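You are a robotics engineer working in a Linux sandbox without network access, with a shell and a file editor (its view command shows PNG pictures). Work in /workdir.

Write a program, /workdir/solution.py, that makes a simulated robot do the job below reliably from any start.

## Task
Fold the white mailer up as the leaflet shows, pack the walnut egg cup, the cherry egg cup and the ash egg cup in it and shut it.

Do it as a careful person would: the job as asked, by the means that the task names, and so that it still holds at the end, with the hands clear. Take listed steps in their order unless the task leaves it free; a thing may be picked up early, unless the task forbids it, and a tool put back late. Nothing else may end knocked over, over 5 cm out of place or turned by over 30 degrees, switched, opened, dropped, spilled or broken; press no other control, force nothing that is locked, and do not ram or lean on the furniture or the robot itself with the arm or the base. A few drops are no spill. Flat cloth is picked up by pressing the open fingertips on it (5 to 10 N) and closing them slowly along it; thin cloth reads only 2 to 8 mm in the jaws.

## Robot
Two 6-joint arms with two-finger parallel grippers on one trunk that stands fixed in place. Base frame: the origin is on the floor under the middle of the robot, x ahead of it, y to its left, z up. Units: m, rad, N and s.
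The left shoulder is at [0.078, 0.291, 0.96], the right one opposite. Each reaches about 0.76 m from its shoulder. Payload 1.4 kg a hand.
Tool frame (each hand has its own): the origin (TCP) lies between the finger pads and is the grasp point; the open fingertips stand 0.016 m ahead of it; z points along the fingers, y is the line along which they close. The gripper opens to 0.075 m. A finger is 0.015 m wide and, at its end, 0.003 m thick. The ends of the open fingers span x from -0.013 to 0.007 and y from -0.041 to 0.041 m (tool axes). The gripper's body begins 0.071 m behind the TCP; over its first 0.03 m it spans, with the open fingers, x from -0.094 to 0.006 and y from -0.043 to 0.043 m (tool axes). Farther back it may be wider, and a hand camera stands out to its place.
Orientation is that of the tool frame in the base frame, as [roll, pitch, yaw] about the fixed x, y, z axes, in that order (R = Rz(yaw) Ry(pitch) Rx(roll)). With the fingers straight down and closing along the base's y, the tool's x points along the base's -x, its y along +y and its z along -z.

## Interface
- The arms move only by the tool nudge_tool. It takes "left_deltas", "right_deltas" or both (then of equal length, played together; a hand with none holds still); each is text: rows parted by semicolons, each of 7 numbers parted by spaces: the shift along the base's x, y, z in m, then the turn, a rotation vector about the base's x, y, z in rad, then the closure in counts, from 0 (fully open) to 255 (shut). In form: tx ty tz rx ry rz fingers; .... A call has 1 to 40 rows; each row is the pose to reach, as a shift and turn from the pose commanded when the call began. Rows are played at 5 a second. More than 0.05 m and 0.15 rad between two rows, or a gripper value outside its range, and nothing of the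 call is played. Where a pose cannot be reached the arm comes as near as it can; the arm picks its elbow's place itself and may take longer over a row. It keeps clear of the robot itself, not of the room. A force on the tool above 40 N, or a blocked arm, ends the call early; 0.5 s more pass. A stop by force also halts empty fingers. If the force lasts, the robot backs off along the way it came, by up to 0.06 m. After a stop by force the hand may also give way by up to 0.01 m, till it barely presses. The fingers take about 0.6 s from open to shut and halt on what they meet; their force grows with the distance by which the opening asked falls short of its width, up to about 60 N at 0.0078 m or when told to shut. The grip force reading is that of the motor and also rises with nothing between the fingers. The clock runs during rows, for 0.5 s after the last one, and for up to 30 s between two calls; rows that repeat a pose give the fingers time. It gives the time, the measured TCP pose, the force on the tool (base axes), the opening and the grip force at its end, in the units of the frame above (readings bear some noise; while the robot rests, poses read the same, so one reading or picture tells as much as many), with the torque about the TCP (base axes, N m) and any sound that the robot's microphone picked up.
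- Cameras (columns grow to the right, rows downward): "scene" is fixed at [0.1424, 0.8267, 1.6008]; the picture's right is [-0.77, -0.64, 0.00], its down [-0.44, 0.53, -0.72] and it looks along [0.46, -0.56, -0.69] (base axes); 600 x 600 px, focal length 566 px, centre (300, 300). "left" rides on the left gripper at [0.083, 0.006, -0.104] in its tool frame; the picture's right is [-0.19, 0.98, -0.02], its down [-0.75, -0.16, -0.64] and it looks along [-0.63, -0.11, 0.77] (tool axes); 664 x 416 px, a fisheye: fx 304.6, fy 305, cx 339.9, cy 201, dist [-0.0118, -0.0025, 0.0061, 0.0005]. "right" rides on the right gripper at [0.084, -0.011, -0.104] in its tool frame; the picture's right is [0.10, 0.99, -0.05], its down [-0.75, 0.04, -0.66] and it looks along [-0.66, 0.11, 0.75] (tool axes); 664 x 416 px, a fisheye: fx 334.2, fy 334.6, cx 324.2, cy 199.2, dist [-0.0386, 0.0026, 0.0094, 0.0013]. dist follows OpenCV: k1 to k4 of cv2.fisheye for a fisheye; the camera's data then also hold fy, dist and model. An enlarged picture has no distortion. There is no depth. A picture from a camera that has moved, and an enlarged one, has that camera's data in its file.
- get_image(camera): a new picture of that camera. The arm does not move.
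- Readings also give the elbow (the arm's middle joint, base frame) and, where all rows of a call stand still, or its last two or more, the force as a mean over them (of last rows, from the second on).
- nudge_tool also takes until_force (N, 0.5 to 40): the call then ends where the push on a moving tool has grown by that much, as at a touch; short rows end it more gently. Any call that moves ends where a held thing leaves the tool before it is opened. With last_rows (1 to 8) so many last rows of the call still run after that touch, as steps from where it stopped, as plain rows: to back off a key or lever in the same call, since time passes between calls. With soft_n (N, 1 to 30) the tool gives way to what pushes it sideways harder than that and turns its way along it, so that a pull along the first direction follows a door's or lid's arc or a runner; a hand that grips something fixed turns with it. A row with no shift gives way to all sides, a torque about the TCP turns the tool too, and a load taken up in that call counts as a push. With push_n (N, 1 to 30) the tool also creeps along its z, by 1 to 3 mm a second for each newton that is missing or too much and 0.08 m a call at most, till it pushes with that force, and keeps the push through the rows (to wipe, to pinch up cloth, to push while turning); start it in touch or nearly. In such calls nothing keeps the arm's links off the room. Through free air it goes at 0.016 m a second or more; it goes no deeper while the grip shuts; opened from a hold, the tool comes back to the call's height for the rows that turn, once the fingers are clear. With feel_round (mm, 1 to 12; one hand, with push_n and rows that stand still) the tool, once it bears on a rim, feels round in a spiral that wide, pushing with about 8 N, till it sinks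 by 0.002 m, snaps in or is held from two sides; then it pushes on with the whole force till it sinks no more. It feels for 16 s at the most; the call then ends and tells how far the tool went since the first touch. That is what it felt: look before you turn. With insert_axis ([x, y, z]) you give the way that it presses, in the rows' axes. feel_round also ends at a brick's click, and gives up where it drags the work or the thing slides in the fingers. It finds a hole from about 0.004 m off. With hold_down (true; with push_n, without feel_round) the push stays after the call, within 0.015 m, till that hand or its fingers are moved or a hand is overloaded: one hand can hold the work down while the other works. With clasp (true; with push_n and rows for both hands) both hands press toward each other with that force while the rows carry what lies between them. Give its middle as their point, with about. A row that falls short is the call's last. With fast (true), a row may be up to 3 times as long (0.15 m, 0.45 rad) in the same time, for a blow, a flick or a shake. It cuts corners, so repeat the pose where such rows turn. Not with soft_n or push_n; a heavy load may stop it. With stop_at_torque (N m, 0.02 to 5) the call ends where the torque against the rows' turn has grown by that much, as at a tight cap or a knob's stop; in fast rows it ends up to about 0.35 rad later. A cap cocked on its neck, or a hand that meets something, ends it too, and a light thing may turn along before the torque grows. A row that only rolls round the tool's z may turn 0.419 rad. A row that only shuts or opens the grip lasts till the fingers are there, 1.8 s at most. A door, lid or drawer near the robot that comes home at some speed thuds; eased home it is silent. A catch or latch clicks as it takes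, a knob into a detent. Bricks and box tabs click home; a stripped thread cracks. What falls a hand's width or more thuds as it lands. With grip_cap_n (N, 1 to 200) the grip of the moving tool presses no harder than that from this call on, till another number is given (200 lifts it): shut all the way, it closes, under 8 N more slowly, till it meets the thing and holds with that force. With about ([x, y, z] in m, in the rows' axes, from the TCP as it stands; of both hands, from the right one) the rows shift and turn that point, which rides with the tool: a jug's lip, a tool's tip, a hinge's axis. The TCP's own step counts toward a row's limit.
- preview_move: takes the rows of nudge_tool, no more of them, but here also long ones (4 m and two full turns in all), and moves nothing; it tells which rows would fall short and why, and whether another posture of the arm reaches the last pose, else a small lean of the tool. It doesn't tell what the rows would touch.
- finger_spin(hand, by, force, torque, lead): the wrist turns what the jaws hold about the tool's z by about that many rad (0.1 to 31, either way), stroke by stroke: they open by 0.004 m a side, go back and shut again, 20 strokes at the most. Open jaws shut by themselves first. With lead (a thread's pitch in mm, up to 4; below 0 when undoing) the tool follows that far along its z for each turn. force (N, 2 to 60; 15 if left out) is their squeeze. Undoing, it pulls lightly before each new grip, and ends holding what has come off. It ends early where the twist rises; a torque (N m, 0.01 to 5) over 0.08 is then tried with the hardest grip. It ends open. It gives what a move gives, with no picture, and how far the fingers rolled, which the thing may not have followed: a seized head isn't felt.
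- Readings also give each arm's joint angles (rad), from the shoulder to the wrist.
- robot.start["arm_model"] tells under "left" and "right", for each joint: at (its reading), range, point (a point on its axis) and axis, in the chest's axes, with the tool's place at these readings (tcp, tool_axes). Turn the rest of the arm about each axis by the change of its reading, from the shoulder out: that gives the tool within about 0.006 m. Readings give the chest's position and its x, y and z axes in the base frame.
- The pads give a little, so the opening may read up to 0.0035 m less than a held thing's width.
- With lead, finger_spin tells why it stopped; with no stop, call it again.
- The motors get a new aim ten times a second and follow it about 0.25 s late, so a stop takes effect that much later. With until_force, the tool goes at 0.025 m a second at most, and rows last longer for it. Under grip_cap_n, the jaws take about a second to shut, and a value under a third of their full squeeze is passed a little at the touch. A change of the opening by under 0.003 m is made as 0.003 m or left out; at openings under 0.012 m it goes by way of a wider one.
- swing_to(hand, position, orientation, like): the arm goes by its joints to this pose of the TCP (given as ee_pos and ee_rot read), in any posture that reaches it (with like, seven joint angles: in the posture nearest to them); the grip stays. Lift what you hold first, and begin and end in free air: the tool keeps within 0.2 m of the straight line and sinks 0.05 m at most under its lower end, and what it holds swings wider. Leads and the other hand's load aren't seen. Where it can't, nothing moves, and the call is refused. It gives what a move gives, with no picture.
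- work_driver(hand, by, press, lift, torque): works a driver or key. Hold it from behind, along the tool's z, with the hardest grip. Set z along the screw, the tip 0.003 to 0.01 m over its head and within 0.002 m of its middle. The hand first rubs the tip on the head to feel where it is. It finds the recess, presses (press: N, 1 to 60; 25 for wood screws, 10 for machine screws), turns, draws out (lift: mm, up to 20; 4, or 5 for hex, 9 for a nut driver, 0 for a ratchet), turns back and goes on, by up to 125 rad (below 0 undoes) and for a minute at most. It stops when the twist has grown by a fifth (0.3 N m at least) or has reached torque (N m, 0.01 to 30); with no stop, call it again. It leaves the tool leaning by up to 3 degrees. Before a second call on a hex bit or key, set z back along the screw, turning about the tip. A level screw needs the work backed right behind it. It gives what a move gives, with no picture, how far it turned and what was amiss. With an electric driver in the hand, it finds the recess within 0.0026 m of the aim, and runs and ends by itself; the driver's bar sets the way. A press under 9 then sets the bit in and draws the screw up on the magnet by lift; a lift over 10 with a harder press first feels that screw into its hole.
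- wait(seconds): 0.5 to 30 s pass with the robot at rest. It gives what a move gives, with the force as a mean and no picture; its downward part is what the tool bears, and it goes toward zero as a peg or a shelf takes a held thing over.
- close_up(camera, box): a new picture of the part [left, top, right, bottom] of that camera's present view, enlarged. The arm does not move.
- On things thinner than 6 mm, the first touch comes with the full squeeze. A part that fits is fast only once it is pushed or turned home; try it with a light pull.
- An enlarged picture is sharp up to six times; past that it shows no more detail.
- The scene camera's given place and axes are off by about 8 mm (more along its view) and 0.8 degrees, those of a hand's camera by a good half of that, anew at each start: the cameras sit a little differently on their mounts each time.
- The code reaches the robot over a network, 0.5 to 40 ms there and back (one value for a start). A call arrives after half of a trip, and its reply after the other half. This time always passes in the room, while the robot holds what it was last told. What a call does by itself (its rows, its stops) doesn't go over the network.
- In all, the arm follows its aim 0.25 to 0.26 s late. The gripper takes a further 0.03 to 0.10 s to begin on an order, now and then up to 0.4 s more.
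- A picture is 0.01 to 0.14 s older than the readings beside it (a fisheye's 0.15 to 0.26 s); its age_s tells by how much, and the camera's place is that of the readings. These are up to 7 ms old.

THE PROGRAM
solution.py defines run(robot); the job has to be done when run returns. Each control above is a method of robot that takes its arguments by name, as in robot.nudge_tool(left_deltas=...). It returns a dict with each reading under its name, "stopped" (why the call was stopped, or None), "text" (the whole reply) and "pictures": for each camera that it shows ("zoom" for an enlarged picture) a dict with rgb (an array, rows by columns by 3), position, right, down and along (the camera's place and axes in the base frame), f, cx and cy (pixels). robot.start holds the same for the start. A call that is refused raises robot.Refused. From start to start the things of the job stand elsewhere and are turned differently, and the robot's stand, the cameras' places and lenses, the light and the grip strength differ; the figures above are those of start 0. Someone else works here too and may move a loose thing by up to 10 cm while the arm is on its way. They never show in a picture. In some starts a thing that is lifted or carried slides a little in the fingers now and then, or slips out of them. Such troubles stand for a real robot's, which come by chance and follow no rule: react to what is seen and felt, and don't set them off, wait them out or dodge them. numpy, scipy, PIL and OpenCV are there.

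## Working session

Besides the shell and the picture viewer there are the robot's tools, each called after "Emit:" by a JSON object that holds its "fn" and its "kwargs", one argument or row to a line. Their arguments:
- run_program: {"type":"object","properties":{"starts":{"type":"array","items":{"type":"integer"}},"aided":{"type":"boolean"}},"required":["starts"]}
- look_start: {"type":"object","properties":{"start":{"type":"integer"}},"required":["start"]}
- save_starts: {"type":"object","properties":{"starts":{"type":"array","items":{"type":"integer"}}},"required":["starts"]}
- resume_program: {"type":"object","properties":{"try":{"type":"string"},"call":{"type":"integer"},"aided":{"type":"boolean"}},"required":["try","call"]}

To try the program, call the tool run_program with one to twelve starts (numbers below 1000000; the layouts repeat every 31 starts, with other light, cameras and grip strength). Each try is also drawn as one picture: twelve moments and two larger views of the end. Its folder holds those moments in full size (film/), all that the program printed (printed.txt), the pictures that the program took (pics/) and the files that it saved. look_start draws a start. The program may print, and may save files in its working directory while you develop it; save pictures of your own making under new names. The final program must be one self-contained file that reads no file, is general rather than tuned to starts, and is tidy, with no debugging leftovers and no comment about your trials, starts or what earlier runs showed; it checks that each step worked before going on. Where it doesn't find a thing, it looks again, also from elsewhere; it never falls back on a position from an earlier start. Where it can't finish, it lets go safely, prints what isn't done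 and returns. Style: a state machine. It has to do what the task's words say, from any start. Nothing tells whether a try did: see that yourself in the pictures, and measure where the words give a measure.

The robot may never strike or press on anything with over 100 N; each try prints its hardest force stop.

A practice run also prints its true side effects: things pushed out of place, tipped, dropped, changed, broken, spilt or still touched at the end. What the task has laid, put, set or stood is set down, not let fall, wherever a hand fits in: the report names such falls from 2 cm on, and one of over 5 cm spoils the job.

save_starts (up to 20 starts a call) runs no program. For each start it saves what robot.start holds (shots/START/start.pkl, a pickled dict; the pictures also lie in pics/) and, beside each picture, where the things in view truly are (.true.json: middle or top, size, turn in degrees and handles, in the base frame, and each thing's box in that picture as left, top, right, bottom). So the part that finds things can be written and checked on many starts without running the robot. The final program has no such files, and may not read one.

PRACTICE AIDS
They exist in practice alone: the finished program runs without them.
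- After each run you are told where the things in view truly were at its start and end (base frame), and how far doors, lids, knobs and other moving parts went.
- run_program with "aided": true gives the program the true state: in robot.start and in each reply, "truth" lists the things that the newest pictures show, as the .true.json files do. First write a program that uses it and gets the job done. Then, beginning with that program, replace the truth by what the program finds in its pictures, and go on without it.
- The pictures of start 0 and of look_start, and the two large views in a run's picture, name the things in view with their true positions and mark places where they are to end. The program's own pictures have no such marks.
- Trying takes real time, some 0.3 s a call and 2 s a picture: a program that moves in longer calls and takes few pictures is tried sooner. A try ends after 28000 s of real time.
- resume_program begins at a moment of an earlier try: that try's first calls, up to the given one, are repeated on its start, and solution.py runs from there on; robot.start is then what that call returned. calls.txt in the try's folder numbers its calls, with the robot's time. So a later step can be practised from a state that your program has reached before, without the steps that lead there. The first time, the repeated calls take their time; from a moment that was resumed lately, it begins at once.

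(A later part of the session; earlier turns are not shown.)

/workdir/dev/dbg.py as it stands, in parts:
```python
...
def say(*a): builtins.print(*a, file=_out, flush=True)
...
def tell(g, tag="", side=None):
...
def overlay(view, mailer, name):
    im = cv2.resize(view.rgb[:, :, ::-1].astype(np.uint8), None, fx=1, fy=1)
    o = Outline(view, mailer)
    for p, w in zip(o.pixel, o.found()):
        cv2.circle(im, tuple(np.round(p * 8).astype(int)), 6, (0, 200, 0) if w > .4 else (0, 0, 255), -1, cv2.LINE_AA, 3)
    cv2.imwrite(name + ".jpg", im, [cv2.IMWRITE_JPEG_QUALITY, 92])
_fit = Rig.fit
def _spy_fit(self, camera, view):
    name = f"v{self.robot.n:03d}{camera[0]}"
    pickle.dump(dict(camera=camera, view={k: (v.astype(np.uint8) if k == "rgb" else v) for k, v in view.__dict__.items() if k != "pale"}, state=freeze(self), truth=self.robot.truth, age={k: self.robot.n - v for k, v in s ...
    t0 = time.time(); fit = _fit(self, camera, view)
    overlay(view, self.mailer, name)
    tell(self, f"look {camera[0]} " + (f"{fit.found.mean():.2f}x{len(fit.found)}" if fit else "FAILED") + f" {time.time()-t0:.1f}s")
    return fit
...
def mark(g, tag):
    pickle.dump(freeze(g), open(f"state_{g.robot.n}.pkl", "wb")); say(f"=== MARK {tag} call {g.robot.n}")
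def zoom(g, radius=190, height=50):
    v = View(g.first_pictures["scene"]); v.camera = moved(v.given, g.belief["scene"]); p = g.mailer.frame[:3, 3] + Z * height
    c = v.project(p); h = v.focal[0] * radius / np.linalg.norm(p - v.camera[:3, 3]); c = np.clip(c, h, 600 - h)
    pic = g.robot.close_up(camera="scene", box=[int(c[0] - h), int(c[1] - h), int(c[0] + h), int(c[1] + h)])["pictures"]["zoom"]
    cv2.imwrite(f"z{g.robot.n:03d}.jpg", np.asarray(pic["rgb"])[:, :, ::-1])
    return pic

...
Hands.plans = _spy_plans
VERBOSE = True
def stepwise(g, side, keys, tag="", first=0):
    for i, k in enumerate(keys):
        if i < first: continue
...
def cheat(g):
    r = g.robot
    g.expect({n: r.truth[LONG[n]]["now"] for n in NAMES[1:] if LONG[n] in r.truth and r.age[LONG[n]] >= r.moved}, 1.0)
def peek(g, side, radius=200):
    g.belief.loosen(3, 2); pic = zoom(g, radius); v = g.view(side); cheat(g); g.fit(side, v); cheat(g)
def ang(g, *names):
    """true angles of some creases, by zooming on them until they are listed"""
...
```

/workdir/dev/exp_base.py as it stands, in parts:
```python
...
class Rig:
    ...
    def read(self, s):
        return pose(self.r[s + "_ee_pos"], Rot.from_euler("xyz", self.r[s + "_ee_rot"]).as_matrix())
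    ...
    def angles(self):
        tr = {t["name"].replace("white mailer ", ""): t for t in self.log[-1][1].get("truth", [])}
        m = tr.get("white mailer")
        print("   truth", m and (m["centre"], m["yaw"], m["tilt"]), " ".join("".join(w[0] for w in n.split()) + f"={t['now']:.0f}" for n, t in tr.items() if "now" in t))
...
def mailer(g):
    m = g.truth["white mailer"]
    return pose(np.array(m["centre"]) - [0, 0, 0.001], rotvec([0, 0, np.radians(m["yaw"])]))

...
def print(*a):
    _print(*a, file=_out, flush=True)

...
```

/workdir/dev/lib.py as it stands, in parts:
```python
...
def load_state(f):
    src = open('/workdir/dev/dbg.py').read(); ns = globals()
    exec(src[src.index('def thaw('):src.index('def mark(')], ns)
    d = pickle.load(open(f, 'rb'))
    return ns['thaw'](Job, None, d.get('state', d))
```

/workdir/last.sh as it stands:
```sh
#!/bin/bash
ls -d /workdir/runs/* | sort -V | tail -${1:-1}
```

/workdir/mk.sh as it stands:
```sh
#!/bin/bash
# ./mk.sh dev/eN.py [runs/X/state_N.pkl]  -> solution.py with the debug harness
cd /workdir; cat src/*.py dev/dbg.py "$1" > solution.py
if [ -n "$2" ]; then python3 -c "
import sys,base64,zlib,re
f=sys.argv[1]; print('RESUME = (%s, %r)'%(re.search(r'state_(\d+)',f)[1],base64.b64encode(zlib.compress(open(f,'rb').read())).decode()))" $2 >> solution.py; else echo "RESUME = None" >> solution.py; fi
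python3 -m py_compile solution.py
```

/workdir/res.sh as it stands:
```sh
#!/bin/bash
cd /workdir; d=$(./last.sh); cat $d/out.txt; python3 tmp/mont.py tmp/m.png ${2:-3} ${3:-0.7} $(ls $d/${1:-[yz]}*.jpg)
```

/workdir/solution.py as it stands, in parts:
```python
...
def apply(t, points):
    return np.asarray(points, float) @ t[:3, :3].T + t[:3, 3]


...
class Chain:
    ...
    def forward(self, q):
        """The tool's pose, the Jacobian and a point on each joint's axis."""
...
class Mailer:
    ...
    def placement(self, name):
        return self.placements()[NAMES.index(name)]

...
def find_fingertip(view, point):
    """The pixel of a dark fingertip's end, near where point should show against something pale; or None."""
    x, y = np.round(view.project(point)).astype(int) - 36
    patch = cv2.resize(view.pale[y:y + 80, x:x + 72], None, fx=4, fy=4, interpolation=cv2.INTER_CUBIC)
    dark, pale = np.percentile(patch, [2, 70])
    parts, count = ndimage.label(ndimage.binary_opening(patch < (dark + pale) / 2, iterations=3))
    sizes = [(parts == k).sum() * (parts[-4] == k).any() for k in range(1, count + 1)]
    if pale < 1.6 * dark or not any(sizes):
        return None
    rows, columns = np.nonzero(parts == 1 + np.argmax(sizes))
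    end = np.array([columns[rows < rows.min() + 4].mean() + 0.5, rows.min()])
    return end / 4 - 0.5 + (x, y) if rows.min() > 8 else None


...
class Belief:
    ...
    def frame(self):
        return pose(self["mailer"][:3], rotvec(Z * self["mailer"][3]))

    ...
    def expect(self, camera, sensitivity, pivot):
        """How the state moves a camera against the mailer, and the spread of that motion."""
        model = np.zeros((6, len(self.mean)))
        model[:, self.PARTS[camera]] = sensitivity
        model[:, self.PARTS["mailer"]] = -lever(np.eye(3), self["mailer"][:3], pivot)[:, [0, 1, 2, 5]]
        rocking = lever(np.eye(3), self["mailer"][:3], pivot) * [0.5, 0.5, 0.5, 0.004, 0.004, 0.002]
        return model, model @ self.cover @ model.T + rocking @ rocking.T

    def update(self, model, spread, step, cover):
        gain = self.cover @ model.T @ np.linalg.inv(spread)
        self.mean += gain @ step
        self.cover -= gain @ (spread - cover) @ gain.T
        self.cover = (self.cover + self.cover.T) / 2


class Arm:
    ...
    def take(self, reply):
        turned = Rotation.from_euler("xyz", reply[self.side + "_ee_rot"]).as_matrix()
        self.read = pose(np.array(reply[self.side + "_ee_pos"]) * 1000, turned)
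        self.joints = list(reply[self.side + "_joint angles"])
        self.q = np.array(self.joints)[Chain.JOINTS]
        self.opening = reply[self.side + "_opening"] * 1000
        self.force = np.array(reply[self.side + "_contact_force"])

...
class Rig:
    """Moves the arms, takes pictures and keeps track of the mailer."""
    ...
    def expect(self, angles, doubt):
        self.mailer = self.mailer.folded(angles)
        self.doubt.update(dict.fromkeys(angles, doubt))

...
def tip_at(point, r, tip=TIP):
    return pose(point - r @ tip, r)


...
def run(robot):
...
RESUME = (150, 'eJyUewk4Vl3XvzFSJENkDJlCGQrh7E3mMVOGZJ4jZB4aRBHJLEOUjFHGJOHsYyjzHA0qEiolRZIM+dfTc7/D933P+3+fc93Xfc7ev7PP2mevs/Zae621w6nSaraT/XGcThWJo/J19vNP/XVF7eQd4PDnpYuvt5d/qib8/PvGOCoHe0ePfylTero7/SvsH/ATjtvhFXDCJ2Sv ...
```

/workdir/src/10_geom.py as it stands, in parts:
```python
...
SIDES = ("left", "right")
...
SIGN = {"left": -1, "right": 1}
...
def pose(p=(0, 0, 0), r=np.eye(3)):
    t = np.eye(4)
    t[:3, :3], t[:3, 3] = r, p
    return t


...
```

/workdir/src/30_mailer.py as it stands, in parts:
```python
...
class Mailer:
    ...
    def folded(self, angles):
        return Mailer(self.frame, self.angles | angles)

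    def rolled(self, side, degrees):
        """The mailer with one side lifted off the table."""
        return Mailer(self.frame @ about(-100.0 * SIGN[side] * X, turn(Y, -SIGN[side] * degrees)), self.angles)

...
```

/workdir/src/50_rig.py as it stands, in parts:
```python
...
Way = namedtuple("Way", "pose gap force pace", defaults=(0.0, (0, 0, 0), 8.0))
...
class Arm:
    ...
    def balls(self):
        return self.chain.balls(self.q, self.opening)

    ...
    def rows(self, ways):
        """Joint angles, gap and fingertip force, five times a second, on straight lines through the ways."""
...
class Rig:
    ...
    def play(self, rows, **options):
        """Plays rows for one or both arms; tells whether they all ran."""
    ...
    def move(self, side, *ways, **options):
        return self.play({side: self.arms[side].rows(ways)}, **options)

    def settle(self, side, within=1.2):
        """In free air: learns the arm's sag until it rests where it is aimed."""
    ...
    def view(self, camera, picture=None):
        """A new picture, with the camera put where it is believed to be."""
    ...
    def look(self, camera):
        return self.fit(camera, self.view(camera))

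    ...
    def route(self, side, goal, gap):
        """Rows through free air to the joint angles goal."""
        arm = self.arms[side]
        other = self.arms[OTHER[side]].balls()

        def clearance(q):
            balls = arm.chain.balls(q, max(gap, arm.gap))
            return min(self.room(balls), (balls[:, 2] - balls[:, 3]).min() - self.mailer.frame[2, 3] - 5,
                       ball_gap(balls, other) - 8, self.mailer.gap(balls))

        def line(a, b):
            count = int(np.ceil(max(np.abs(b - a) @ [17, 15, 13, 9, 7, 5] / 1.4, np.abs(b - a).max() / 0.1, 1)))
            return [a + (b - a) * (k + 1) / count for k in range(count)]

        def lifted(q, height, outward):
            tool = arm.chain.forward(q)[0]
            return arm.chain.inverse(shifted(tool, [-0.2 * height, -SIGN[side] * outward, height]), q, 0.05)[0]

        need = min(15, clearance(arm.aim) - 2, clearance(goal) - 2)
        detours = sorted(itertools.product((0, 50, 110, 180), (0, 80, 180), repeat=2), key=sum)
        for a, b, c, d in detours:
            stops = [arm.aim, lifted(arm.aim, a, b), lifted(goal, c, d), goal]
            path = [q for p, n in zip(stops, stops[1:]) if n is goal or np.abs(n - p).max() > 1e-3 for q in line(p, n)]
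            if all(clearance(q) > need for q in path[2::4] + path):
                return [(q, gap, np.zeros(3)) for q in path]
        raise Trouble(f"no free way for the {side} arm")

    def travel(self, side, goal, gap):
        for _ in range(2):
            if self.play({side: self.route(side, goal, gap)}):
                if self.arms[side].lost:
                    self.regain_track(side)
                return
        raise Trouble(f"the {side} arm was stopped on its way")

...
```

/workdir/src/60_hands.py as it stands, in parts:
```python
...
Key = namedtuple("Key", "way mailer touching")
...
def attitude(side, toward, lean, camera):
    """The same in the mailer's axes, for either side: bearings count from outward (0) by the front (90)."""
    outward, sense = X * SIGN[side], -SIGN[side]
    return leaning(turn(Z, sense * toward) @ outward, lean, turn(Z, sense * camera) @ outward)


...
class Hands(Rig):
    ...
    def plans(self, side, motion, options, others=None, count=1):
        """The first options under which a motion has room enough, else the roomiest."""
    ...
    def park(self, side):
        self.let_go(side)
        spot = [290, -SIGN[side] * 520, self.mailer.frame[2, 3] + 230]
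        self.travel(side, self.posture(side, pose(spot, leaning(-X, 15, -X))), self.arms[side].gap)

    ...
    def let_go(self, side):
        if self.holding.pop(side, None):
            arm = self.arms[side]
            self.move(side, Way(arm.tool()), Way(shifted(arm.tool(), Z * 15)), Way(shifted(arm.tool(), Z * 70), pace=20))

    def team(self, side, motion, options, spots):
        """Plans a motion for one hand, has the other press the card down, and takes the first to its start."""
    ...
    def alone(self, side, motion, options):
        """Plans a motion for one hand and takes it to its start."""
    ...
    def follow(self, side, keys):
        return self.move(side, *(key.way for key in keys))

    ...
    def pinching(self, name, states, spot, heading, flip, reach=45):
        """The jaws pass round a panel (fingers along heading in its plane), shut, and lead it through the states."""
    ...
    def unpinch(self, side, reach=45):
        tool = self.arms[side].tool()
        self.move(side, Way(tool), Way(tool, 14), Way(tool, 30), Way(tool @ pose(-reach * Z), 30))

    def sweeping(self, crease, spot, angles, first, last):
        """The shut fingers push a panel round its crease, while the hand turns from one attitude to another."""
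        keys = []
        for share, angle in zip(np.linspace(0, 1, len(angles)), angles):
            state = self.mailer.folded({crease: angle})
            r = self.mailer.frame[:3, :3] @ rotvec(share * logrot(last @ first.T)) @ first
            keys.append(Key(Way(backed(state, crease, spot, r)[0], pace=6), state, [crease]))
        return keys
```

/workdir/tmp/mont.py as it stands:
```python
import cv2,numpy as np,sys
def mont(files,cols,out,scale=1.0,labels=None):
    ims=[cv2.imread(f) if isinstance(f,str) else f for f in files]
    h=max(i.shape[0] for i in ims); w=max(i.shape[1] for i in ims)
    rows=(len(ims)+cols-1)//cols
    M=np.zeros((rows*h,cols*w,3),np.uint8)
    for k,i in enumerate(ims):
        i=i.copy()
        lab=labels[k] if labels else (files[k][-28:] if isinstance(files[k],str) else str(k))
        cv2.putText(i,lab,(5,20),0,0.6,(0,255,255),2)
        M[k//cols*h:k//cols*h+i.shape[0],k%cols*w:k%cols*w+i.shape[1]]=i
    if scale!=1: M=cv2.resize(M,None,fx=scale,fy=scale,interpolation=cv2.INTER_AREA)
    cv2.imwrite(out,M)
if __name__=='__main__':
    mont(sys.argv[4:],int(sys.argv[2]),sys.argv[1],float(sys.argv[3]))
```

Emit:
{"fn": "resume_program", "kwargs": {
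  "try": "028_start13",
  "call": 150,
  "aided": true
}}

```text
start 13: the program ran to its end; ended at 644 s after 63 calls; force stops 0; side effects: none; picture: runs/029_start13/film.png
truly, at the start (base frame, m): white mailer middle [0.41, 0.018, 0.746], turned -72.0 degrees; walnut egg cup middle [0.436, -0.306, 0.768], turned -77.0 degrees; white mailer inside top [0.414, 0.019, 0.747], turned -72.0 degrees; cherry egg cup middle [0.31, -0.228, 0.768], turned -109.0 degrees; ash egg cup middle [0.39, -0.217, 0.768], turned -77.0 degrees; white mailer front wall middle [0.329, -0.008, 0.746], turned to 0.0 degrees (shut 90.0, open 0.0); white mailer left front ear middle [0.295, 0.101, 0.746], turned to -0.0 degrees (shut 90.0, open 0.0); white mailer left outer wall middle [0.374, 0.13, 0.746], turned to 0.0 degrees (shut 90.0, open 0.0); white mailer left wall top middle [0.365, 0.158, 0.746], turned to 0.0 degrees (shut 90.0, open 0.0); white mailer right front ear middle [0.365, -0.116, 0.746], turned to -0.0 degrees (shut 90.0, open 0.0); white mailer left inner wall middle [0.356, 0.186, 0.746], turned to 0.0 degrees (shut 90.0, open 0.0); white mailer right inner wall middle [0.464, -0.15, 0.746], turned to 0.0 degrees (shut 90.0, open 0.0); white mailer right wall top middle [0.455, -0.122, 0.746], turned to 0.0 degrees (shut 90.0, open 0.0); white mailer right outer wall middle [0.446, -0.094, 0.746], turned to 0.0 degrees (shut 90.0, open 0.0); white mailer back wall middle [0.491, 0.044, 0.746], turned to -0.0 degrees (shut 90.0, open 0.0); white mailer left back ear middle [0.455, 0.152, 0.746], turned to 0.0 degrees (shut 90.0, open 0.0)
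truly, at the end (base frame, m): white mailer middle [0.431, 0.081, 0.746], turned -63.0 degrees; walnut egg cup middle [0.436, -0.306, 0.768], turned -77.0 degrees; white mailer inside top [0.435, 0.083, 0.747], turned -63.0 degrees; cherry egg cup middle [0.31, -0.228, 0.768], turned -109.0 degrees; ash egg cup middle [0.39, -0.217, 0.768], turned -77.0 degrees; white mailer left back ear middle [0.43, 0.179, 0.779], turned to 90.4 degrees (shut 90.0, open 0.0); white mailer front wall middle [0.378, 0.054, 0.773], turned to 87.1 degrees (shut 90.0, open 0.0); white mailer left front ear middle [0.317, 0.148, 0.771], turned to -28.2 degrees (shut 90.0, open 0.0); white mailer left outer wall middle [0.378, 0.186, 0.747], turned to 0.3 degrees (shut 90.0, open 0.0); white mailer back wall middle [0.492, 0.111, 0.772], turned to 69.7 degrees (shut 90.0, open 0.0); white mailer left wall top middle [0.365, 0.213, 0.747], turned to -0.0 degrees (shut 90.0, open 0.0); white mailer lid middle [0.534, 0.133, 0.84], turned to -21.3 degrees (shut 90.0, open 0.0); white mailer left lid wing middle [0.491, 0.226, 0.841], turned to -4.6 degrees (shut 90.0, open 0.0); white mailer left inner wall middle [0.352, 0.239, 0.747], turned to -0.0 degrees (shut 90.0, open 0.0); white mailer right front ear middle [0.435, -0.043, 0.772], turned to 17.2 degrees (shut 90.0, open 0.0); white mailer right outer wall middle [0.484, -0.025, 0.746], turned to 0.0 degrees (shut 90.0, open 0.0)
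truly, parts that move: white mailer front wall turns from 90 (shut) to 0 (open) degrees: 0 at the start, 0 to 124.1 on the way, 87.1 at the end; white mailer left front ear turns from 90 (shut) to 0 (open) degrees: -0 at the start, -57.2 to -0 on the way, -28.2 at the end; white mailer left outer wall turns from 90 (shut) to 0 (open) degrees: 0 at the start, 0 to 1.7 on the way, 0.3 at the end; white mailer left wall top turns from 90 (shut) to 0 (open) degrees: 0 at the start, 0 to 0 on the way, -0 at the end; white mailer right front ear turns from 90 (shut) to 0 (open) degrees: -0 at the start, -8.5 to 18.6 on the way, 17.2 at the end; white mailer left inner wall turns from 90 (shut) to 0 (open) degrees: 0 at the start, 0 to 0 on the way, -0 at the end; white mailer right inner wall turns from 90 (shut) to 0 (open) degrees: 0 at the start, 0 to 2.3 on the way, 0.1 at the end; white mailer right wall top turns from 90 (shut) to 0 (open) degrees: 0 at the start, -0.1 to 5.2 on the way, 0.8 at the end
```

```bash
cd /workdir && ./res.sh z 3 0.6
```

```text
     plan l [(12, ((20, 30, 50), (20, 32, 80))), (12, ((20, 30, 20), (20, 32, 80)))] 0.1s
     plan r [(33, ((70, 0), 30, 25, 45))] 0.0s
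[159] look l 0.72x304 0.3s box=[388  59 746],-91,0 est=[382.1  59.4 740.9],-90.7  front=85/85 lfe=-57/-11
[160] lfe=-29 front=85 l tip=[-127.9  -52.2   19.8] aim=[-130.2  -47.2   19.1] F=[ 1. -2.  0.] o=0 box=[388  59 746],-91,0  lfe=-29
[161] lfe=-29 front=85 l tip=[-85.8 -23.   22.3] aim=[-88.1 -18.4  21.5] F=[ 0. -1.  0.] o=0 box=[388  59 746],-91,0  lbe=-1
[162] lfe=-29 front=85 l tip=[-52.9 -42.8  18.8] aim=[-53.7 -36.2  20.1] F=[-0.  1. -0.] o=0 box=[388  59 746],-91,0 
[164] rest lfe=-29 front=85 l tip=[-111.6  -32.5   21.4] aim=[-113.7  -26.1   20.9] F=[ 1.  1. -0.] o=0 box=[388  59 746],-91,0 
     plan l [(18, ((25, 52, 118), (75, 40, 95))), (16, ((15, 45, 100), (50, 35, 95)))] 0.0s
     plan r [(33, ((70, 0), 30, 25, 45))] 0.0s
[169] look l FAILED 0.2s box=[388  59 746],-91,0 est=[382.1  59.4 740.9],-90.7  back=62/76 lfe=?/-29 lw=-4/-4
[170] lbe=32 back=75 l tip=[-132.    50.    21.2] aim=[-129.1   48.7   21.1] F=[-0.  1. -0.] o=0 box=[388  59 746],-91,0  back=75 lbe=32
[171] lbe=91 back=76 l tip=[-93.3  21.6  27. ] aim=[-88.5  22.1  27.5] F=[-1. -1.  0.] o=0 box=[388  59 746],-91,0  lbe=91
[172] lbe=151 back=70 l tip=[-56.8  38.3  21.6] aim=[-52.6  41.7  22.8] F=[-1. -1.  1.] o=0 box=[388  59 746],-91,0  back=70 lbe=151
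[174] rest lbe=91 back=70 l tip=[-113.7   26.7   25.9] aim=[-111.4   28.6   26. ] F=[1. 0. 1.] o=0 box=[388  59 746],-91,0  lbe=91
     plan r [(9, ((20, 30, 50), (20, 32, 80))), (12, ((20, 30, 20), (20, 32, 80)))] 0.1s
     plan l [(12, ((-70, 0), 30, 25, 0))] 0.0s
[184] look r 0.69x292 0.2s box=[388  59 746],-91,0 est=[382.1  59.2 741. ],-90.6  back=70/69 lbe=91/91 rt=1/2 ri=1/2
[185] rfe=14 front=105 r tip=[129.6 -60.2  17.9] aim=[130.3 -47.7  19.3] F=[ 1. -3.  1.] o=0 box=[388  59 747],-91,1  front=105 rfe=14 ro=-3
[186] rfe=15 front=120 r tip=[ 98.7 -42.2  17.2] aim=[ 88.1 -18.7  22. ] F=[ 3. -4.  2.] o=0 box=[397  64 749],-85,2  front=120 lo=2 ro=-7 rt=5
[187] rfe=0 front=122 r tip=[ 55.2 -41.8  21. ] aim=[ 53.6 -36.7  20.3] F=[-0.  0.  1.] o=0 box=[398  64 746],-85,0  front=122 rfe=0 ro=0 rt=1
[189] rest rfe=1 front=124 r tip=[111.7 -33.1  22. ] aim=[113.8 -26.4  21.3] F=[-1.  0. -1.] o=0 box=[398  64 746],-85,0  front=124
     plan r [(13, ((25, 52, 118), (75, 40, 95))), (17, ((15, 45, 100), (50, 35, 95)))] 0.0s
     plan l [(8, ((-50, 0), 30, 12, 90))] 0.6s
[199] look r FAILED 0.2s box=[431  81 746],-63,0 est=[382.1  59.2 741. ],-90.6  front=86/124 lo=0/1 rfe=16/1
[201] rbe=-1 back=70 r tip=[134.   47.5  14.2] aim=[129.5  51.7  21.9] F=[-0.  2. -0.] o=0 box=[431  81 746],-64,0 
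[202] rbe=-1 back=70 r tip=[94.9 22.7 26.1] aim=[88.5 25.6 31.7] F=[ 1. -1. -0.] o=0 box=[431  81 746],-64,0 
[203] rbe=-1 back=70 r tip=[84.  23.8  5.8] aim=[52.3 45.  24.4] F=[ 4. -5.  1.] o=0 box=[431  81 747],-64,0  front=97 rfe=19
[208] rest rbe=? back=70 r tip=[118.   27.8  23.1] aim=[111.6  31.9  29.3] F=[ 0.  0. -0.] o=0 box=[431  81 746],-63,0  front=87 rfe=17
[213] look l FAILED 0.2s box=[431  81 746],-63,0 est=[382.1  59.2 741. ],-90.6  front=87/87 rfe=17/17 ri=?/0
=== MARK end call 213
```

```bash
cd /workdir && d=$(./last.sh); python3 tmp/mont.py tmp/m.png 2 1 $d/v159l.jpg $d/v169l.jpg; sed -n 15,22p $d/calls.txt | cut -c1-200; grep -n "^16[4-9]" $d/calls.txt | cut -c1-200
```

```text
15 51.5 s nudge_tool
16 51.5 s get_image
17 57.7 s nudge_tool
18 57.7 s get_image
19 65.5 s nudge_tool
20 65.5 s get_image
21 71.5 s nudge_tool
22 71.5 s get_image
164:164 520.9 s nudge_tool
165:165 525.3 s nudge_tool
166:166 526.0 s nudge_tool
167:167 526.7 s nudge_tool
168:168 527.5 s nudge_tool
169:169 527.5 s get_image
```

View /workdir/tmp/m.png

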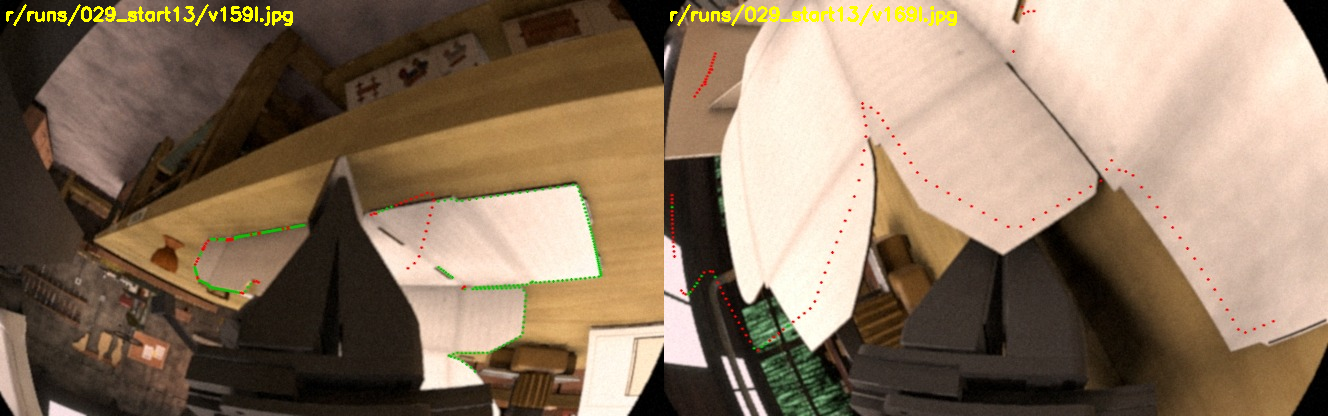

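```bash
cd /workdir
python3 - <<'EOF'
s=open('/workdir/src/60_hands.py').read()
s=s.replace('''state, [crease]))
        return keys
''','''state, [crease]))
        return [Key(Way(keys[0].way.pose @ pose(-65 * Z), pace=15), self.mailer, ())] + keys
''')
open('/workdir/src/60_hands.py','w').write(s)
s=open('/workdir/src/50_rig.py').read()
s=s.replace("need = min(15,","need = min(22,")
open('/workdir/src/50_rig.py','w').write(s)
s=open('/workdir/dev/dbg.py').read()
s=s.replace("    t0 = time.time(); fit = _fit(self, camera, view)","    if CHEAT: cheat(self)\n    t0 = time.time(); fit = _fit(self, camera, view)").replace("VERBOSE = True\n","VERBOSE = True\nCHEAT = False\n")
open('/workdir/dev/dbg.py','w').write(s)
EOF
cat > dev/x1.py <<'EOF'
CHEAT = True
def experiment(g):
    def mo2(u,h,f): return g.pinching("front",[g.mailer, g.mailer.folded({"front": 48}), g.mailer.folded({"front": 72})],(u,-80),h,f)
    g.follow("right", mo2(*g.team("right", mo2, [(u,h,f) for u in (45,) for h in (110,125,140,90) for f in (1,-1)], [(-70, 0)])))
    g.unpinch("right", 60); say(ang(g, "front")); cheat(g)
    for side in SIDES[::-1]:
      for name, sv, options in (("front ear", -1, [((t, 30, c), (20, 32, 80)) for c in (10, 30) for t in (40, 20, 0) ]), ("back ear", 1, [((15, 42, 100), (40, 33, 95)), ((25, 52, 118), (75, 40, 95))])):
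        name = side + " " + name; wall = name.split()[1]
        mo = lambda a, b: g.sweeping(name, (130 * SIGN[side], sv * 72), np.linspace(g.mailer.angles[name] - 20, 150, 7), attitude(side, *a), attitude(side, *b))
        o = g.team(side, mo, options, [(-70 * SIGN[side], 0), (-50 * SIGN[side], 0)]); g.look(side)
        keys = mo(*o)
        g.follow(side, keys[:2]); tell(g, "start", side)
        for i in (3, 5, 7):
            g.follow(side, keys[i - 1:i + 1]); tell(g, ang(g, name, wall), side)
        g.robot.wait(seconds=10)
        g.follow(side, keys[:3:-1]); g.move(side, Way(keys[4].way.pose @ pose(-70 * Z))); tell(g, "rest " + ang(g, name, wall), side); g.look(side)
      zoom(g)
    g.park("left"); g.let_go("right"); peek(g, "right"); mark(g, "ears")
    side, other = "left", "right"
    def mo2(u,h,f): return g.pinching("front",[g.mailer, g.mailer.rolled(side,11)],(u,-80),h,f)
    o2 = g.alone(other, mo2, [(u,h,f) for u in (40,) for h in (110,125,140,90) for f in (1,-1)])
    g.look(other); k2 = mo2(*o2); g.follow(other, k2); tell(g, "rolled", other)
    m = g.mailer
    def mo(v, h, f, c): return g.pinching(side + " inner", [m.rolled(side, 11).folded({side + " top": c, side + " inner": c})] + [m.folded({side + " outer": a, side + " top": b, side + " inner": b}) for a, b in ((25, c), (55, 5), (88, 5), (91, 20))], (-178, v), h, f)
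    p = g.plans(side, mo, [(v, h, f, c) for c in (5, 12, 20) for v in (-20,) for h in (0, 20, 40) for f in (1, -1)], g.arms[other].balls())[0]; k = mo(*p.option)
    g.travel(side, p.q, 30); g.settle(side); overlay(g.view(side), m.rolled(side, 11), "y1")
    g.follow(side, k[:4]); tell(g, "pinched", side)
    g.play({other: g.arms[other].rows([k2[3].way._replace(force=-4 * Z)]), side: g.arms[side].rows([k[4].way])})
    for kk in k[5:]:
        g.move(side, kk.way); tell(g, ang(g, "left outer", "left top", "left inner"), side)
    zoom(g); mark(g, "outer up")
EOF
./mk.sh dev/x1.py runs/028_start13/state_150.pkl
```

```text
(no output)
```

Emit:
{"fn": "resume_program", "kwargs": {
  "try": "028_start13",
  "call": 150,
  "aided": true
}}

```text
start 13: the program ran to its end; ended at 483 s after 0 calls; force stops 0; side effects: none; picture: runs/030_start13/film.png
truly, at the start (base frame, m): white mailer middle [0.41, 0.018, 0.746], turned -72.0 degrees; walnut egg cup middle [0.436, -0.306, 0.768], turned -77.0 degrees; white mailer inside top [0.414, 0.019, 0.747], turned -72.0 degrees; cherry egg cup middle [0.31, -0.228, 0.768], turned -109.0 degrees; ash egg cup middle [0.39, -0.217, 0.768], turned -77.0 degrees; white mailer front wall middle [0.329, -0.008, 0.746], turned to 0.0 degrees (shut 90.0, open 0.0); white mailer left front ear middle [0.295, 0.101, 0.746], turned to -0.0 degrees (shut 90.0, open 0.0); white mailer left outer wall middle [0.374, 0.13, 0.746], turned to 0.0 degrees (shut 90.0, open 0.0); white mailer left wall top middle [0.365, 0.158, 0.746], turned to 0.0 degrees (shut 90.0, open 0.0); white mailer right front ear middle [0.365, -0.116, 0.746], turned to -0.0 degrees (shut 90.0, open 0.0); white mailer left inner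 wall middle [0.356, 0.186, 0.746], turned to 0.0 degrees (shut 90.0, open 0.0); white mailer right inner wall middle [0.464, -0.15, 0.746], turned to 0.0 degrees (shut 90.0, open 0.0); white mailer right wall top middle [0.455, -0.122, 0.746], turned to 0.0 degrees (shut 90.0, open 0.0); white mailer right outer wall middle [0.446, -0.094, 0.746], turned to 0.0 degrees (shut 90.0, open 0.0); white mailer back wall middle [0.491, 0.044, 0.746], turned to -0.0 degrees (shut 90.0, open 0.0); white mailer left back ear middle [0.455, 0.152, 0.746], turned to 0.0 degrees (shut 90.0, open 0.0)
truly, at the end (base frame, m): white mailer middle [0.388, 0.059, 0.746], turned -91.0 degrees; walnut egg cup middle [0.436, -0.306, 0.768], turned -77.0 degrees; white mailer inside top [0.392, 0.059, 0.747], turned -91.0 degrees; cherry egg cup middle [0.31, -0.228, 0.768], turned -109.0 degrees; ash egg cup middle [0.39, -0.217, 0.768], turned -77.0 degrees; white mailer right front ear middle [0.322, -0.053, 0.772], turned to -7.9 degrees (shut 90.0, open 0.0); white mailer front wall middle [0.328, 0.06, 0.773], turned to 86.7 degrees (shut 90.0, open 0.0); white mailer right outer wall middle [0.386, -0.059, 0.746], turned to 0.2 degrees (shut 90.0, open 0.0); white mailer right wall top middle [0.385, -0.088, 0.747], turned to 1.2 degrees (shut 90.0, open 0.0); white mailer right back ear middle [0.451, -0.056, 0.771], turned to -1.2 degrees (shut 90.0, open 0.0); white mailer right inner wall middle [0.385, -0.117, 0.748], turned to 1.2 degrees (shut 90.0, open 0.0); white mailer back wall middle [0.453, 0.058, 0.773], turned to 76.4 degrees (shut 90.0, open 0.0); white mailer right lid wing middle [0.49, -0.045, 0.849], turned to 1.0 degrees (shut 90.0, open 0.0); white mailer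 lid middle [0.491, 0.057, 0.847], turned to -20.0 degrees (shut 90.0, open 0.0); white mailer left front ear middle [0.325, 0.174, 0.772], turned to -10.8 degrees (shut 90.0, open 0.0); white mailer left outer wall middle [0.39, 0.177, 0.746], turned to 0.1 degrees (shut 90.0, open 0.0)
truly, parts that move: white mailer front wall turns from 90 (shut) to 0 (open) degrees: 0 at the start, 0 to 86.7 on the way, 86.7 at the end; white mailer left front ear turns from 90 (shut) to 0 (open) degrees: -0 at the start, -10.8 to -0 on the way, -10.8 at the end; white mailer left outer wall turns from 90 (shut) to 0 (open) degrees: 0 at the start, 0 to 0.1 on the way, 0.1 at the end; white mailer left wall top turns from 90 (shut) to 0 (open) degrees: 0 at the start, 0 to 0 on the way, 0 at the end; white mailer right front ear turns from 90 (shut) to 0 (open) degrees: -0 at the start, -7.9 to -0 on the way, -7.9 at the end; white mailer left inner wall turns from 90 (shut) to 0 (open) degrees: 0 at the start, 0 to 0 on the way, 0 at the end; white mailer right inner wall turns from 90 (shut) to 0 (open) degrees: 0 at the start, 0 to 1.2 on the way, 1.2 at the end; white mailer right wall top turns from 90 (shut) to 0 (open) degrees: 0 at the start, 0 to 1.2 on the way, 1.2 at the end
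```

```bash
cd /workdir && ./res.sh [yz] 3 0.6
```

```text
     plan r [(-20, (45, 125, -1)), (-24, (45, 90, -1))] 0.0s
     plan l [(9, ((-70, 0), 30, 25, 90))] 0.0s
Traceback (most recent call last):
  File "solution.py", line 1272, in run
    experiment(g)
    ~~~~~~~~~~^^^
  File "solution.py", line 1309, in experiment
    g.follow("right", mo2(*g.team("right", mo2, [(u,h,f) for u in (45,) for h in (110,125,140,90) for f in (1,-1)], [(-70, 0)])))
                           ~~~~~~^^^^^^^^^^^^^^^^^^^^^^^^^^^^^^^^^^^^^^^^^^^^^^^^^^^^^^^^^^^^^^^^^^^^^^^^^^^^^^^^^^^^^^^^^^^^^^
  File "solution.py", line 1043, in team
    raise Trouble("the arms have no room for a fold")
<run_path>.Trouble: the arms have no room for a fold

=== MARK end call 150ls: cannot access '/workdir/runs/030_start13/[yz]*.jpg': No such file or directory
Traceback (most recent call last):
  File "/workdir/tmp/mont.py", line 15, in <module>
    mont(sys.argv[4:],int(sys.argv[2]),sys.argv[1],float(sys.argv[3]))
    ~~~~^^^^^^^^^^^^^^^^^^^^^^^^^^^^^^^^^^^^^^^^^^^^^^^^^^^^^^^^^^^^^^
  File "/workdir/tmp/mont.py", line 4, in mont
    h=max(i.shape[0] for i in ims); w=max(i.shape[1] for i in ims)
ValueError: max() iterable argument is empty
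```

```bash
cd /workdir && cat > dev/dry.py <<'EOF'
"""kinematic dry run of solution.py (debug build, resumed state): catches planning errors without the simulator"""
import os, sys, pickle, base64, zlib
os.makedirs('/tmp/dry', exist_ok=True); os.chdir('/tmp/dry')
exec(compile(open('/workdir/solution.py').read(), '/workdir/solution.py', 'exec'))
class Fake:
    class Refused(Exception): pass
    def __init__(s):
        g = thaw(Job, None, pickle.loads(zlib.decompress(base64.b64decode(RESUME[1])))); s.a = g.arms; s.p = g.first_pictures; s.start = s.reply()
    def reply(s):
        r = dict(text="", stopped=None, pictures={**s.p, "zoom": s.p["scene"]})
        for n, a in s.a.items():
            t = a.nominal.forward(a.q)[0]
            r.update({n + "_ee_pos": t[:3, 3] / 1000, n + "_ee_rot": Rotation.from_matrix(t[:3, :3]).as_euler("xyz"), n + "_joint angles": np.insert(a.q, 2, 0), n + "_opening": max(a.gap, 1) / 1000, n + "_contact_force": np.zeros(3), n + "_grasp_force": 0})
        return r
    def nudge_tool(s, **k):
        for n, a in s.a.items():
            if n + "_deltas" in k: a.q, a.gap = G.arms[n].aim, G.arms[n].gap
        return s.reply()
    def __getattr__(s, n): return lambda **k: s.reply()
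_thaw = thaw
def thaw(*a):
    global G; G = _thaw(*a); return G
Rig.fit = lambda *a, **k: True
ang = zoom = peek = overlay = tell = lambda *a, **k: ""
run(Fake()); print(open('out.txt').read()[-int(sys.argv[1] if len(sys.argv) > 1 else 2500):])
EOF
python3 - <<'EOF'
s=open('/workdir/dev/x1.py').read()
a=s.index("    def mo2"); b=s.index("    for side in SIDES")
s=s[:a]+'''    def mo2(): return [Key(Way(tip_at(apply(g.mailer.folded({"front": a}).placement("front"), [45, -100, 0]) + h * Z, g.mailer.frame[:3, :3] @ attitude("right", 0, 20, 0)), 20), g.mailer, ["front"]) for a, h in ((87, 50), (87, 0), (65, 0), (36, 0), (72, 0), (72, 50))]
    g.follow("right", mo2(*g.team("right", mo2, [()], [(-70, 0)])))
    g.expect({"front": 74}, 3); say(ang(g, "front")); cheat(g)
'''+s[b:]
s=s.replace("        g.robot.wait(seconds=10)\n","        g.robot.wait(seconds=10); g.expect({name: 88}, 3)\n")
open('/workdir/dev/x1.py','w').write(s)
EOF
./mk.sh dev/x1.py runs/028_start13/state_150.pkl; python3 dev/dry.py
```

```text
     plan r [(27, ())] 0.0s
     plan l [(9, ((-70, 0), 30, 25, 90))] 0.0s

     plan r [(20, ((40, 30, 10), (20, 32, 80))), (20, ((20, 30, 10), (20, 32, 80)))] 0.1s
     plan l [(9, ((-70, 0), 30, 25, 90))] 0.0s
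     plan r [(9, ((25, 52, 118), (75, 40, 95))), (3, ((15, 42, 100), (40, 33, 95)))] 0.0s
     plan l [(9, ((-70, 0), 30, 25, 90))] 0.0s
     plan l [(20, ((40, 30, 10), (20, 32, 80))), (20, ((20, 30, 10), (20, 32, 80)))] 0.1s
     plan r [(14, ((50, 0), 30, 25, 45))] 0.2s
     plan l [(9, ((25, 52, 118), (75, 40, 95))), (6, ((15, 42, 100), (40, 33, 95)))] 0.0s
     plan r [(14, ((50, 0), 30, 25, 45))] 0.0s
=== MARK ears call 201
     plan r [(29, (40, 110, -1))] 0.0s
     plan l [(-45, (-20, 20, -1, 5))] 0.1s
=== MARK outer up call 211
=== MARK end call 211
```

```bash
cd /workdir && python3 - <<'EOF'
s=open('/workdir/dev/x1.py').read()
a=s.index('    side, other = "left", "right"')
open('/workdir/dev/x3.py','w').write("CHEAT = True\ndef experiment(g):\n"+s[a:])
open('/workdir/dev/x1.py','w').write(s[:a])
EOF
./mk.sh dev/x1.py runs/028_start13/state_150.pkl
```

```text
(no output)
```

Emit:
{"fn": "resume_program", "kwargs": {
  "try": "028_start13",
  "call": 150,
  "aided": true
}}

```text
start 13: the program ran to its end; ended at 657 s after 65 calls; force stops 0; side effects: none; picture: runs/031_start13/film.png
truly, at the start (base frame, m): white mailer middle [0.41, 0.018, 0.746], turned -72.0 degrees; walnut egg cup middle [0.436, -0.306, 0.768], turned -77.0 degrees; white mailer inside top [0.414, 0.019, 0.747], turned -72.0 degrees; cherry egg cup middle [0.31, -0.228, 0.768], turned -109.0 degrees; ash egg cup middle [0.39, -0.217, 0.768], turned -77.0 degrees; white mailer front wall middle [0.329, -0.008, 0.746], turned to 0.0 degrees (shut 90.0, open 0.0); white mailer left front ear middle [0.295, 0.101, 0.746], turned to -0.0 degrees (shut 90.0, open 0.0); white mailer left outer wall middle [0.374, 0.13, 0.746], turned to 0.0 degrees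 (shut 90.0, open 0.0); white mailer left wall top middle [0.365, 0.158, 0.746], turned to 0.0 degrees (shut 90.0, open 0.0); white mailer right front ear middle [0.365, -0.116, 0.746], turned to -0.0 degrees (shut 90.0, open 0.0); white mailer left inner wall middle [0.356, 0.186, 0.746], turned to 0.0 degrees (shut 90.0, open 0.0); white mailer right inner wall middle [0.464, -0.15, 0.746], turned to 0.0 degrees (shut 90.0, open 0.0); white mailer right wall top middle [0.455, -0.122, 0.746], turned to 0.0 degrees (shut 90.0, open 0.0); white mailer right outer wall middle [0.446, -0.094, 0.746], turned to 0.0 degrees (shut 90.0, open 0.0); white mailer back wall middle [0.491, 0.044, 0.746], turned to -0.0 degrees (shut 90.0, open 0.0); white mailer left back ear middle [0.455, 0.152, 0.746], turned to 0.0 degrees (shut 90.0, open 0.0)
truly, at the end (base frame, m): white mailer middle [0.398, 0.057, 0.746], turned -95.0 degrees; white mailer inside top [0.402, 0.056, 0.747], turned -95.0 degrees; cherry egg cup middle [0.31, -0.228, 0.768], turned -109.0 degrees; ash egg cup middle [0.39, -0.217, 0.768], turned -77.0 degrees; white mailer right back ear middle [0.437, -0.037, 0.781], turned to 86.6 degrees (shut 90.0, open 0.0); white mailer right front ear middle [0.328, -0.052, 0.772], turned to -0.3 degrees (shut 90.0, open 0.0); white mailer right outer wall middle [0.387, -0.061, 0.747], turned to 0.6 degrees (shut 90.0, open 0.0); white mailer front wall middle [0.338, 0.062, 0.773], turned to 87.1 degrees (shut 90.0, open 0.0); white mailer right wall top middle [0.385, -0.09, 0.747], turned to 0.9 degrees (shut 90.0, open 0.0); white mailer back wall middle [0.468, 0.05, 0.771], turned to 62.8 degrees (shut 90.0, open 0.0); white mailer right inner wall middle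 [0.382, -0.119, 0.748], turned to 1.1 degrees (shut 90.0, open 0.0); white mailer right lid wing middle [0.515, -0.057, 0.835], turned to 1.0 degrees (shut 90.0, open 0.0); white mailer lid middle [0.523, 0.046, 0.833], turned to -20.7 degrees (shut 90.0, open 0.0); white mailer left back ear middle [0.453, 0.145, 0.781], turned to 79.6 degrees (shut 90.0, open 0.0); white mailer left front ear middle [0.349, 0.175, 0.772], turned to 1.6 degrees (shut 90.0, open 0.0); white mailer left outer wall middle [0.408, 0.174, 0.746], turned to 0.0 degrees (shut 90.0, open 0.0)
truly, parts that move: white mailer front wall turns from 90 (shut) to 0 (open) degrees: 0 at the start, 0 to 141.4 on the way, 87.1 at the end; white mailer left front ear turns from 90 (shut) to 0 (open) degrees: -0 at the start, -11.4 to 8.3 on the way, 1.6 at the end; white mailer left outer wall turns from 90 (shut) to 0 (open) degrees: 0 at the start, -3.5 to 1.3 on the way, 0 at the end; white mailer left wall top turns from 90 (shut) to 0 (open) degrees: 0 at the start, 0 to 2.8 on the way, 1.2 at the end; white mailer right front ear turns from 90 (shut) to 0 (open) degrees: -0 at the start, -7.9 to 11.7 on the way, -0.3 at the end; white mailer left inner wall turns from 90 (shut) to 0 (open) degrees: 0 at the start, 0 to 0 on the way, -0 at the end; white mailer right inner wall turns from 90 (shut) to 0 (open) degrees: 0 at the start, 0 to 1.2 on the way, 1.1 at the end; white mailer right wall top turns from 90 (shut) to 0 (open) degrees: 0 at the start, 0 to 3.8 on the way, 0.9 at the end
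```

```bash
cd /workdir && ./res.sh v 3 0.7 | grep -v plan
```

```text
front=71
[162] look r 0.67x337 0.3s box=[388  59 746],-91,0 est=[382.6  59.  741. ],-90.7  front=71/71 lbe=-1/-1 lw=-4/-4
[163] start r tip=[118.8 -91.2   6.1] aim=[119.1 -92.1   3.3] F=[ 1. -3.  6.] o=0 box=[388  59 746],-91,0 
[164] rfe=10 front=97 r tip=[133.2 -60.3  14.3] aim=[135.1 -60.   14.5] F=[ 1. -1.  1.] o=0 box=[388  59 746],-91,0  front=97 rfe=10
[165] rfe=12 front=120 r tip=[107.6 -53.7  20.2] aim=[ 93.5 -23.7  27.2] F=[ 2. -5.  1.] o=0 box=[388  59 748],-91,1  front=120 rfe=12 ro=-5 rt=4
[166] rfe=-8 front=141 r tip=[ 62.1 -44.5  22.7] aim=[ 55.6 -38.1  22.1] F=[2. 1. 3.] o=0 box=[389  59 746],-91,0  front=141 rfe=-8 ro=0 rt=1
[169] rest rfe=2 front=87 r tip=[150.6 -49.4  85.7] aim=[151.5 -52.1  84.2] F=[-1. -0. -0.] o=0 box=[389  59 746],-90,0  front=87 rfe=2
[170] look r 0.66x404 0.3s box=[389  59 746],-90,0 est=[383.8  59.  741.2],-90.5  front=87/87 rfe=2/1
[175] look r 0.63x253 0.3s box=[389  59 746],-90,0 est=[383.6  59.8 741. ],-90.3 
[176] start r tip=[118.2  97.3   3.8] aim=[118.   99.9   4.4] F=[ 0. -1.  0.] o=0 box=[389  59 746],-90,0 
[177] rbe=34 back=76 r tip=[129.4  46.4  16.2] aim=[128.4  46.5  17.5] F=[ 1.  3. -1.] o=0 box=[389  59 746],-90,0  rbe=34
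[178] rbe=92 back=77 r tip=[93.1 19.4 21.4] aim=[90.1 21.2 23.7] F=[ 1.  0. -0.] o=0 box=[389  59 746],-90,0  rbe=92
[179] rbe=146 back=72 r tip=[58.2 32.9 16.7] aim=[54.5 37.9 19.6] F=[ 1. -1. -1.] o=0 box=[389  59 746],-90,0  back=72 rbe=146
[182] rest rbe=87 back=72 r tip=[144.4  -6.5  73.9] aim=[143.4  -4.6  75.4] F=[-1.  0. -0.] o=0 box=[389  59 746],-90,0  rbe=87
[183] look r 0.66x389 0.3s box=[389  59 746],-90,0 est=[383.7  59.1 741.5],-90.3  back=72/73 rbe=87/86
[191] look l 0.77x376 0.3s box=[389  59 746],-90,0 est=[382.5  59.2 741.7],-90.1 
[192] start l tip=[-120.9  -87.2   12.2] aim=[-120.5  -86.8   12.6] F=[-1. -1.  2.] o=0 box=[389  59 746],-90,0 
[193] lfe=8 front=104 l tip=[-130.8  -57.2   13. ] aim=[-131.5  -51.    14.6] F=[ 1. -1.  0.] o=0 box=[389  59 747],-90,0  front=104 lfe=8
[194] lfe=8 front=120 l tip=[-101.7  -47.7   11. ] aim=[-94.7 -17.8  16.4] F=[-2. -5.  2.] o=0 box=[397  57 748],-95,1  front=120 lo=-4 lt=3 rfe=-0
[195] lfe=0 front=128 l tip=[-54.9 -46.5  15.2] aim=[-56.  -32.3  15.6] F=[ 0. -2.  2.] o=0 box=[397  57 746],-95,0  front=128 lfe=0 lo=0 lt=1
[198] rest lfe=2 front=87 l tip=[-150.1  -46.5   77. ] aim=[-149.9  -46.2   77. ] F=[ 1.  0. -2.] o=0 box=[398  57 746],-95,0  front=87 lfe=2
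[199] look l FAILED 0.3s box=[398  57 746],-95,0 est=[382.5  59.2 741.7],-90.1  lfe=2/2
[202] look l FAILED 0.3s box=[398  57 746],-95,0 est=[382.5  59.2 741.7],-90.1 
[203] start l tip=[-121.9   99.5    5.5] aim=[-118.4   98.5    1.9] F=[-3. -4.  3.] o=0 box=[398  57 746],-95,0  lbe=1
[204] lbe=32 back=72 l tip=[-129.6   49.7   17.7] aim=[-127.6   46.7   18.7] F=[-1.  2.  0.] o=0 box=[398  57 746],-95,0  lbe=32
[205] lbe=84 back=66 l tip=[-91.6  23.5  25.3] aim=[-89.4  23.   26.3] F=[-1.  0. -0.] o=0 box=[398  57 746],-95,0  back=66 lbe=84
[206] lbe=134 back=65 l tip=[-55.3  40.3  21.5] aim=[-54.9  38.8  21.2] F=[-1. -2.  2.] o=0 box=[398  57 746],-95,0  lbe=134
[209] rest lbe=80 back=63 l tip=[-148.6   11.3   80.2] aim=[-148.8   11.1   80.6] F=[-1.  3. -0.] o=0 box=[398  57 746],-95,0  back=63 lbe=80
[210] look l FAILED 0.3s box=[398  57 746],-95,0 est=[382.5  59.2 741.7],-90.1  back=63/63 lbe=80/80
[215] look r 0.81x287 0.2s box=[398  57 746],-95,0 est=[388.4  57.6 741.6],-93.8 
=== MARK ears call 215
=== MARK end call 215
```

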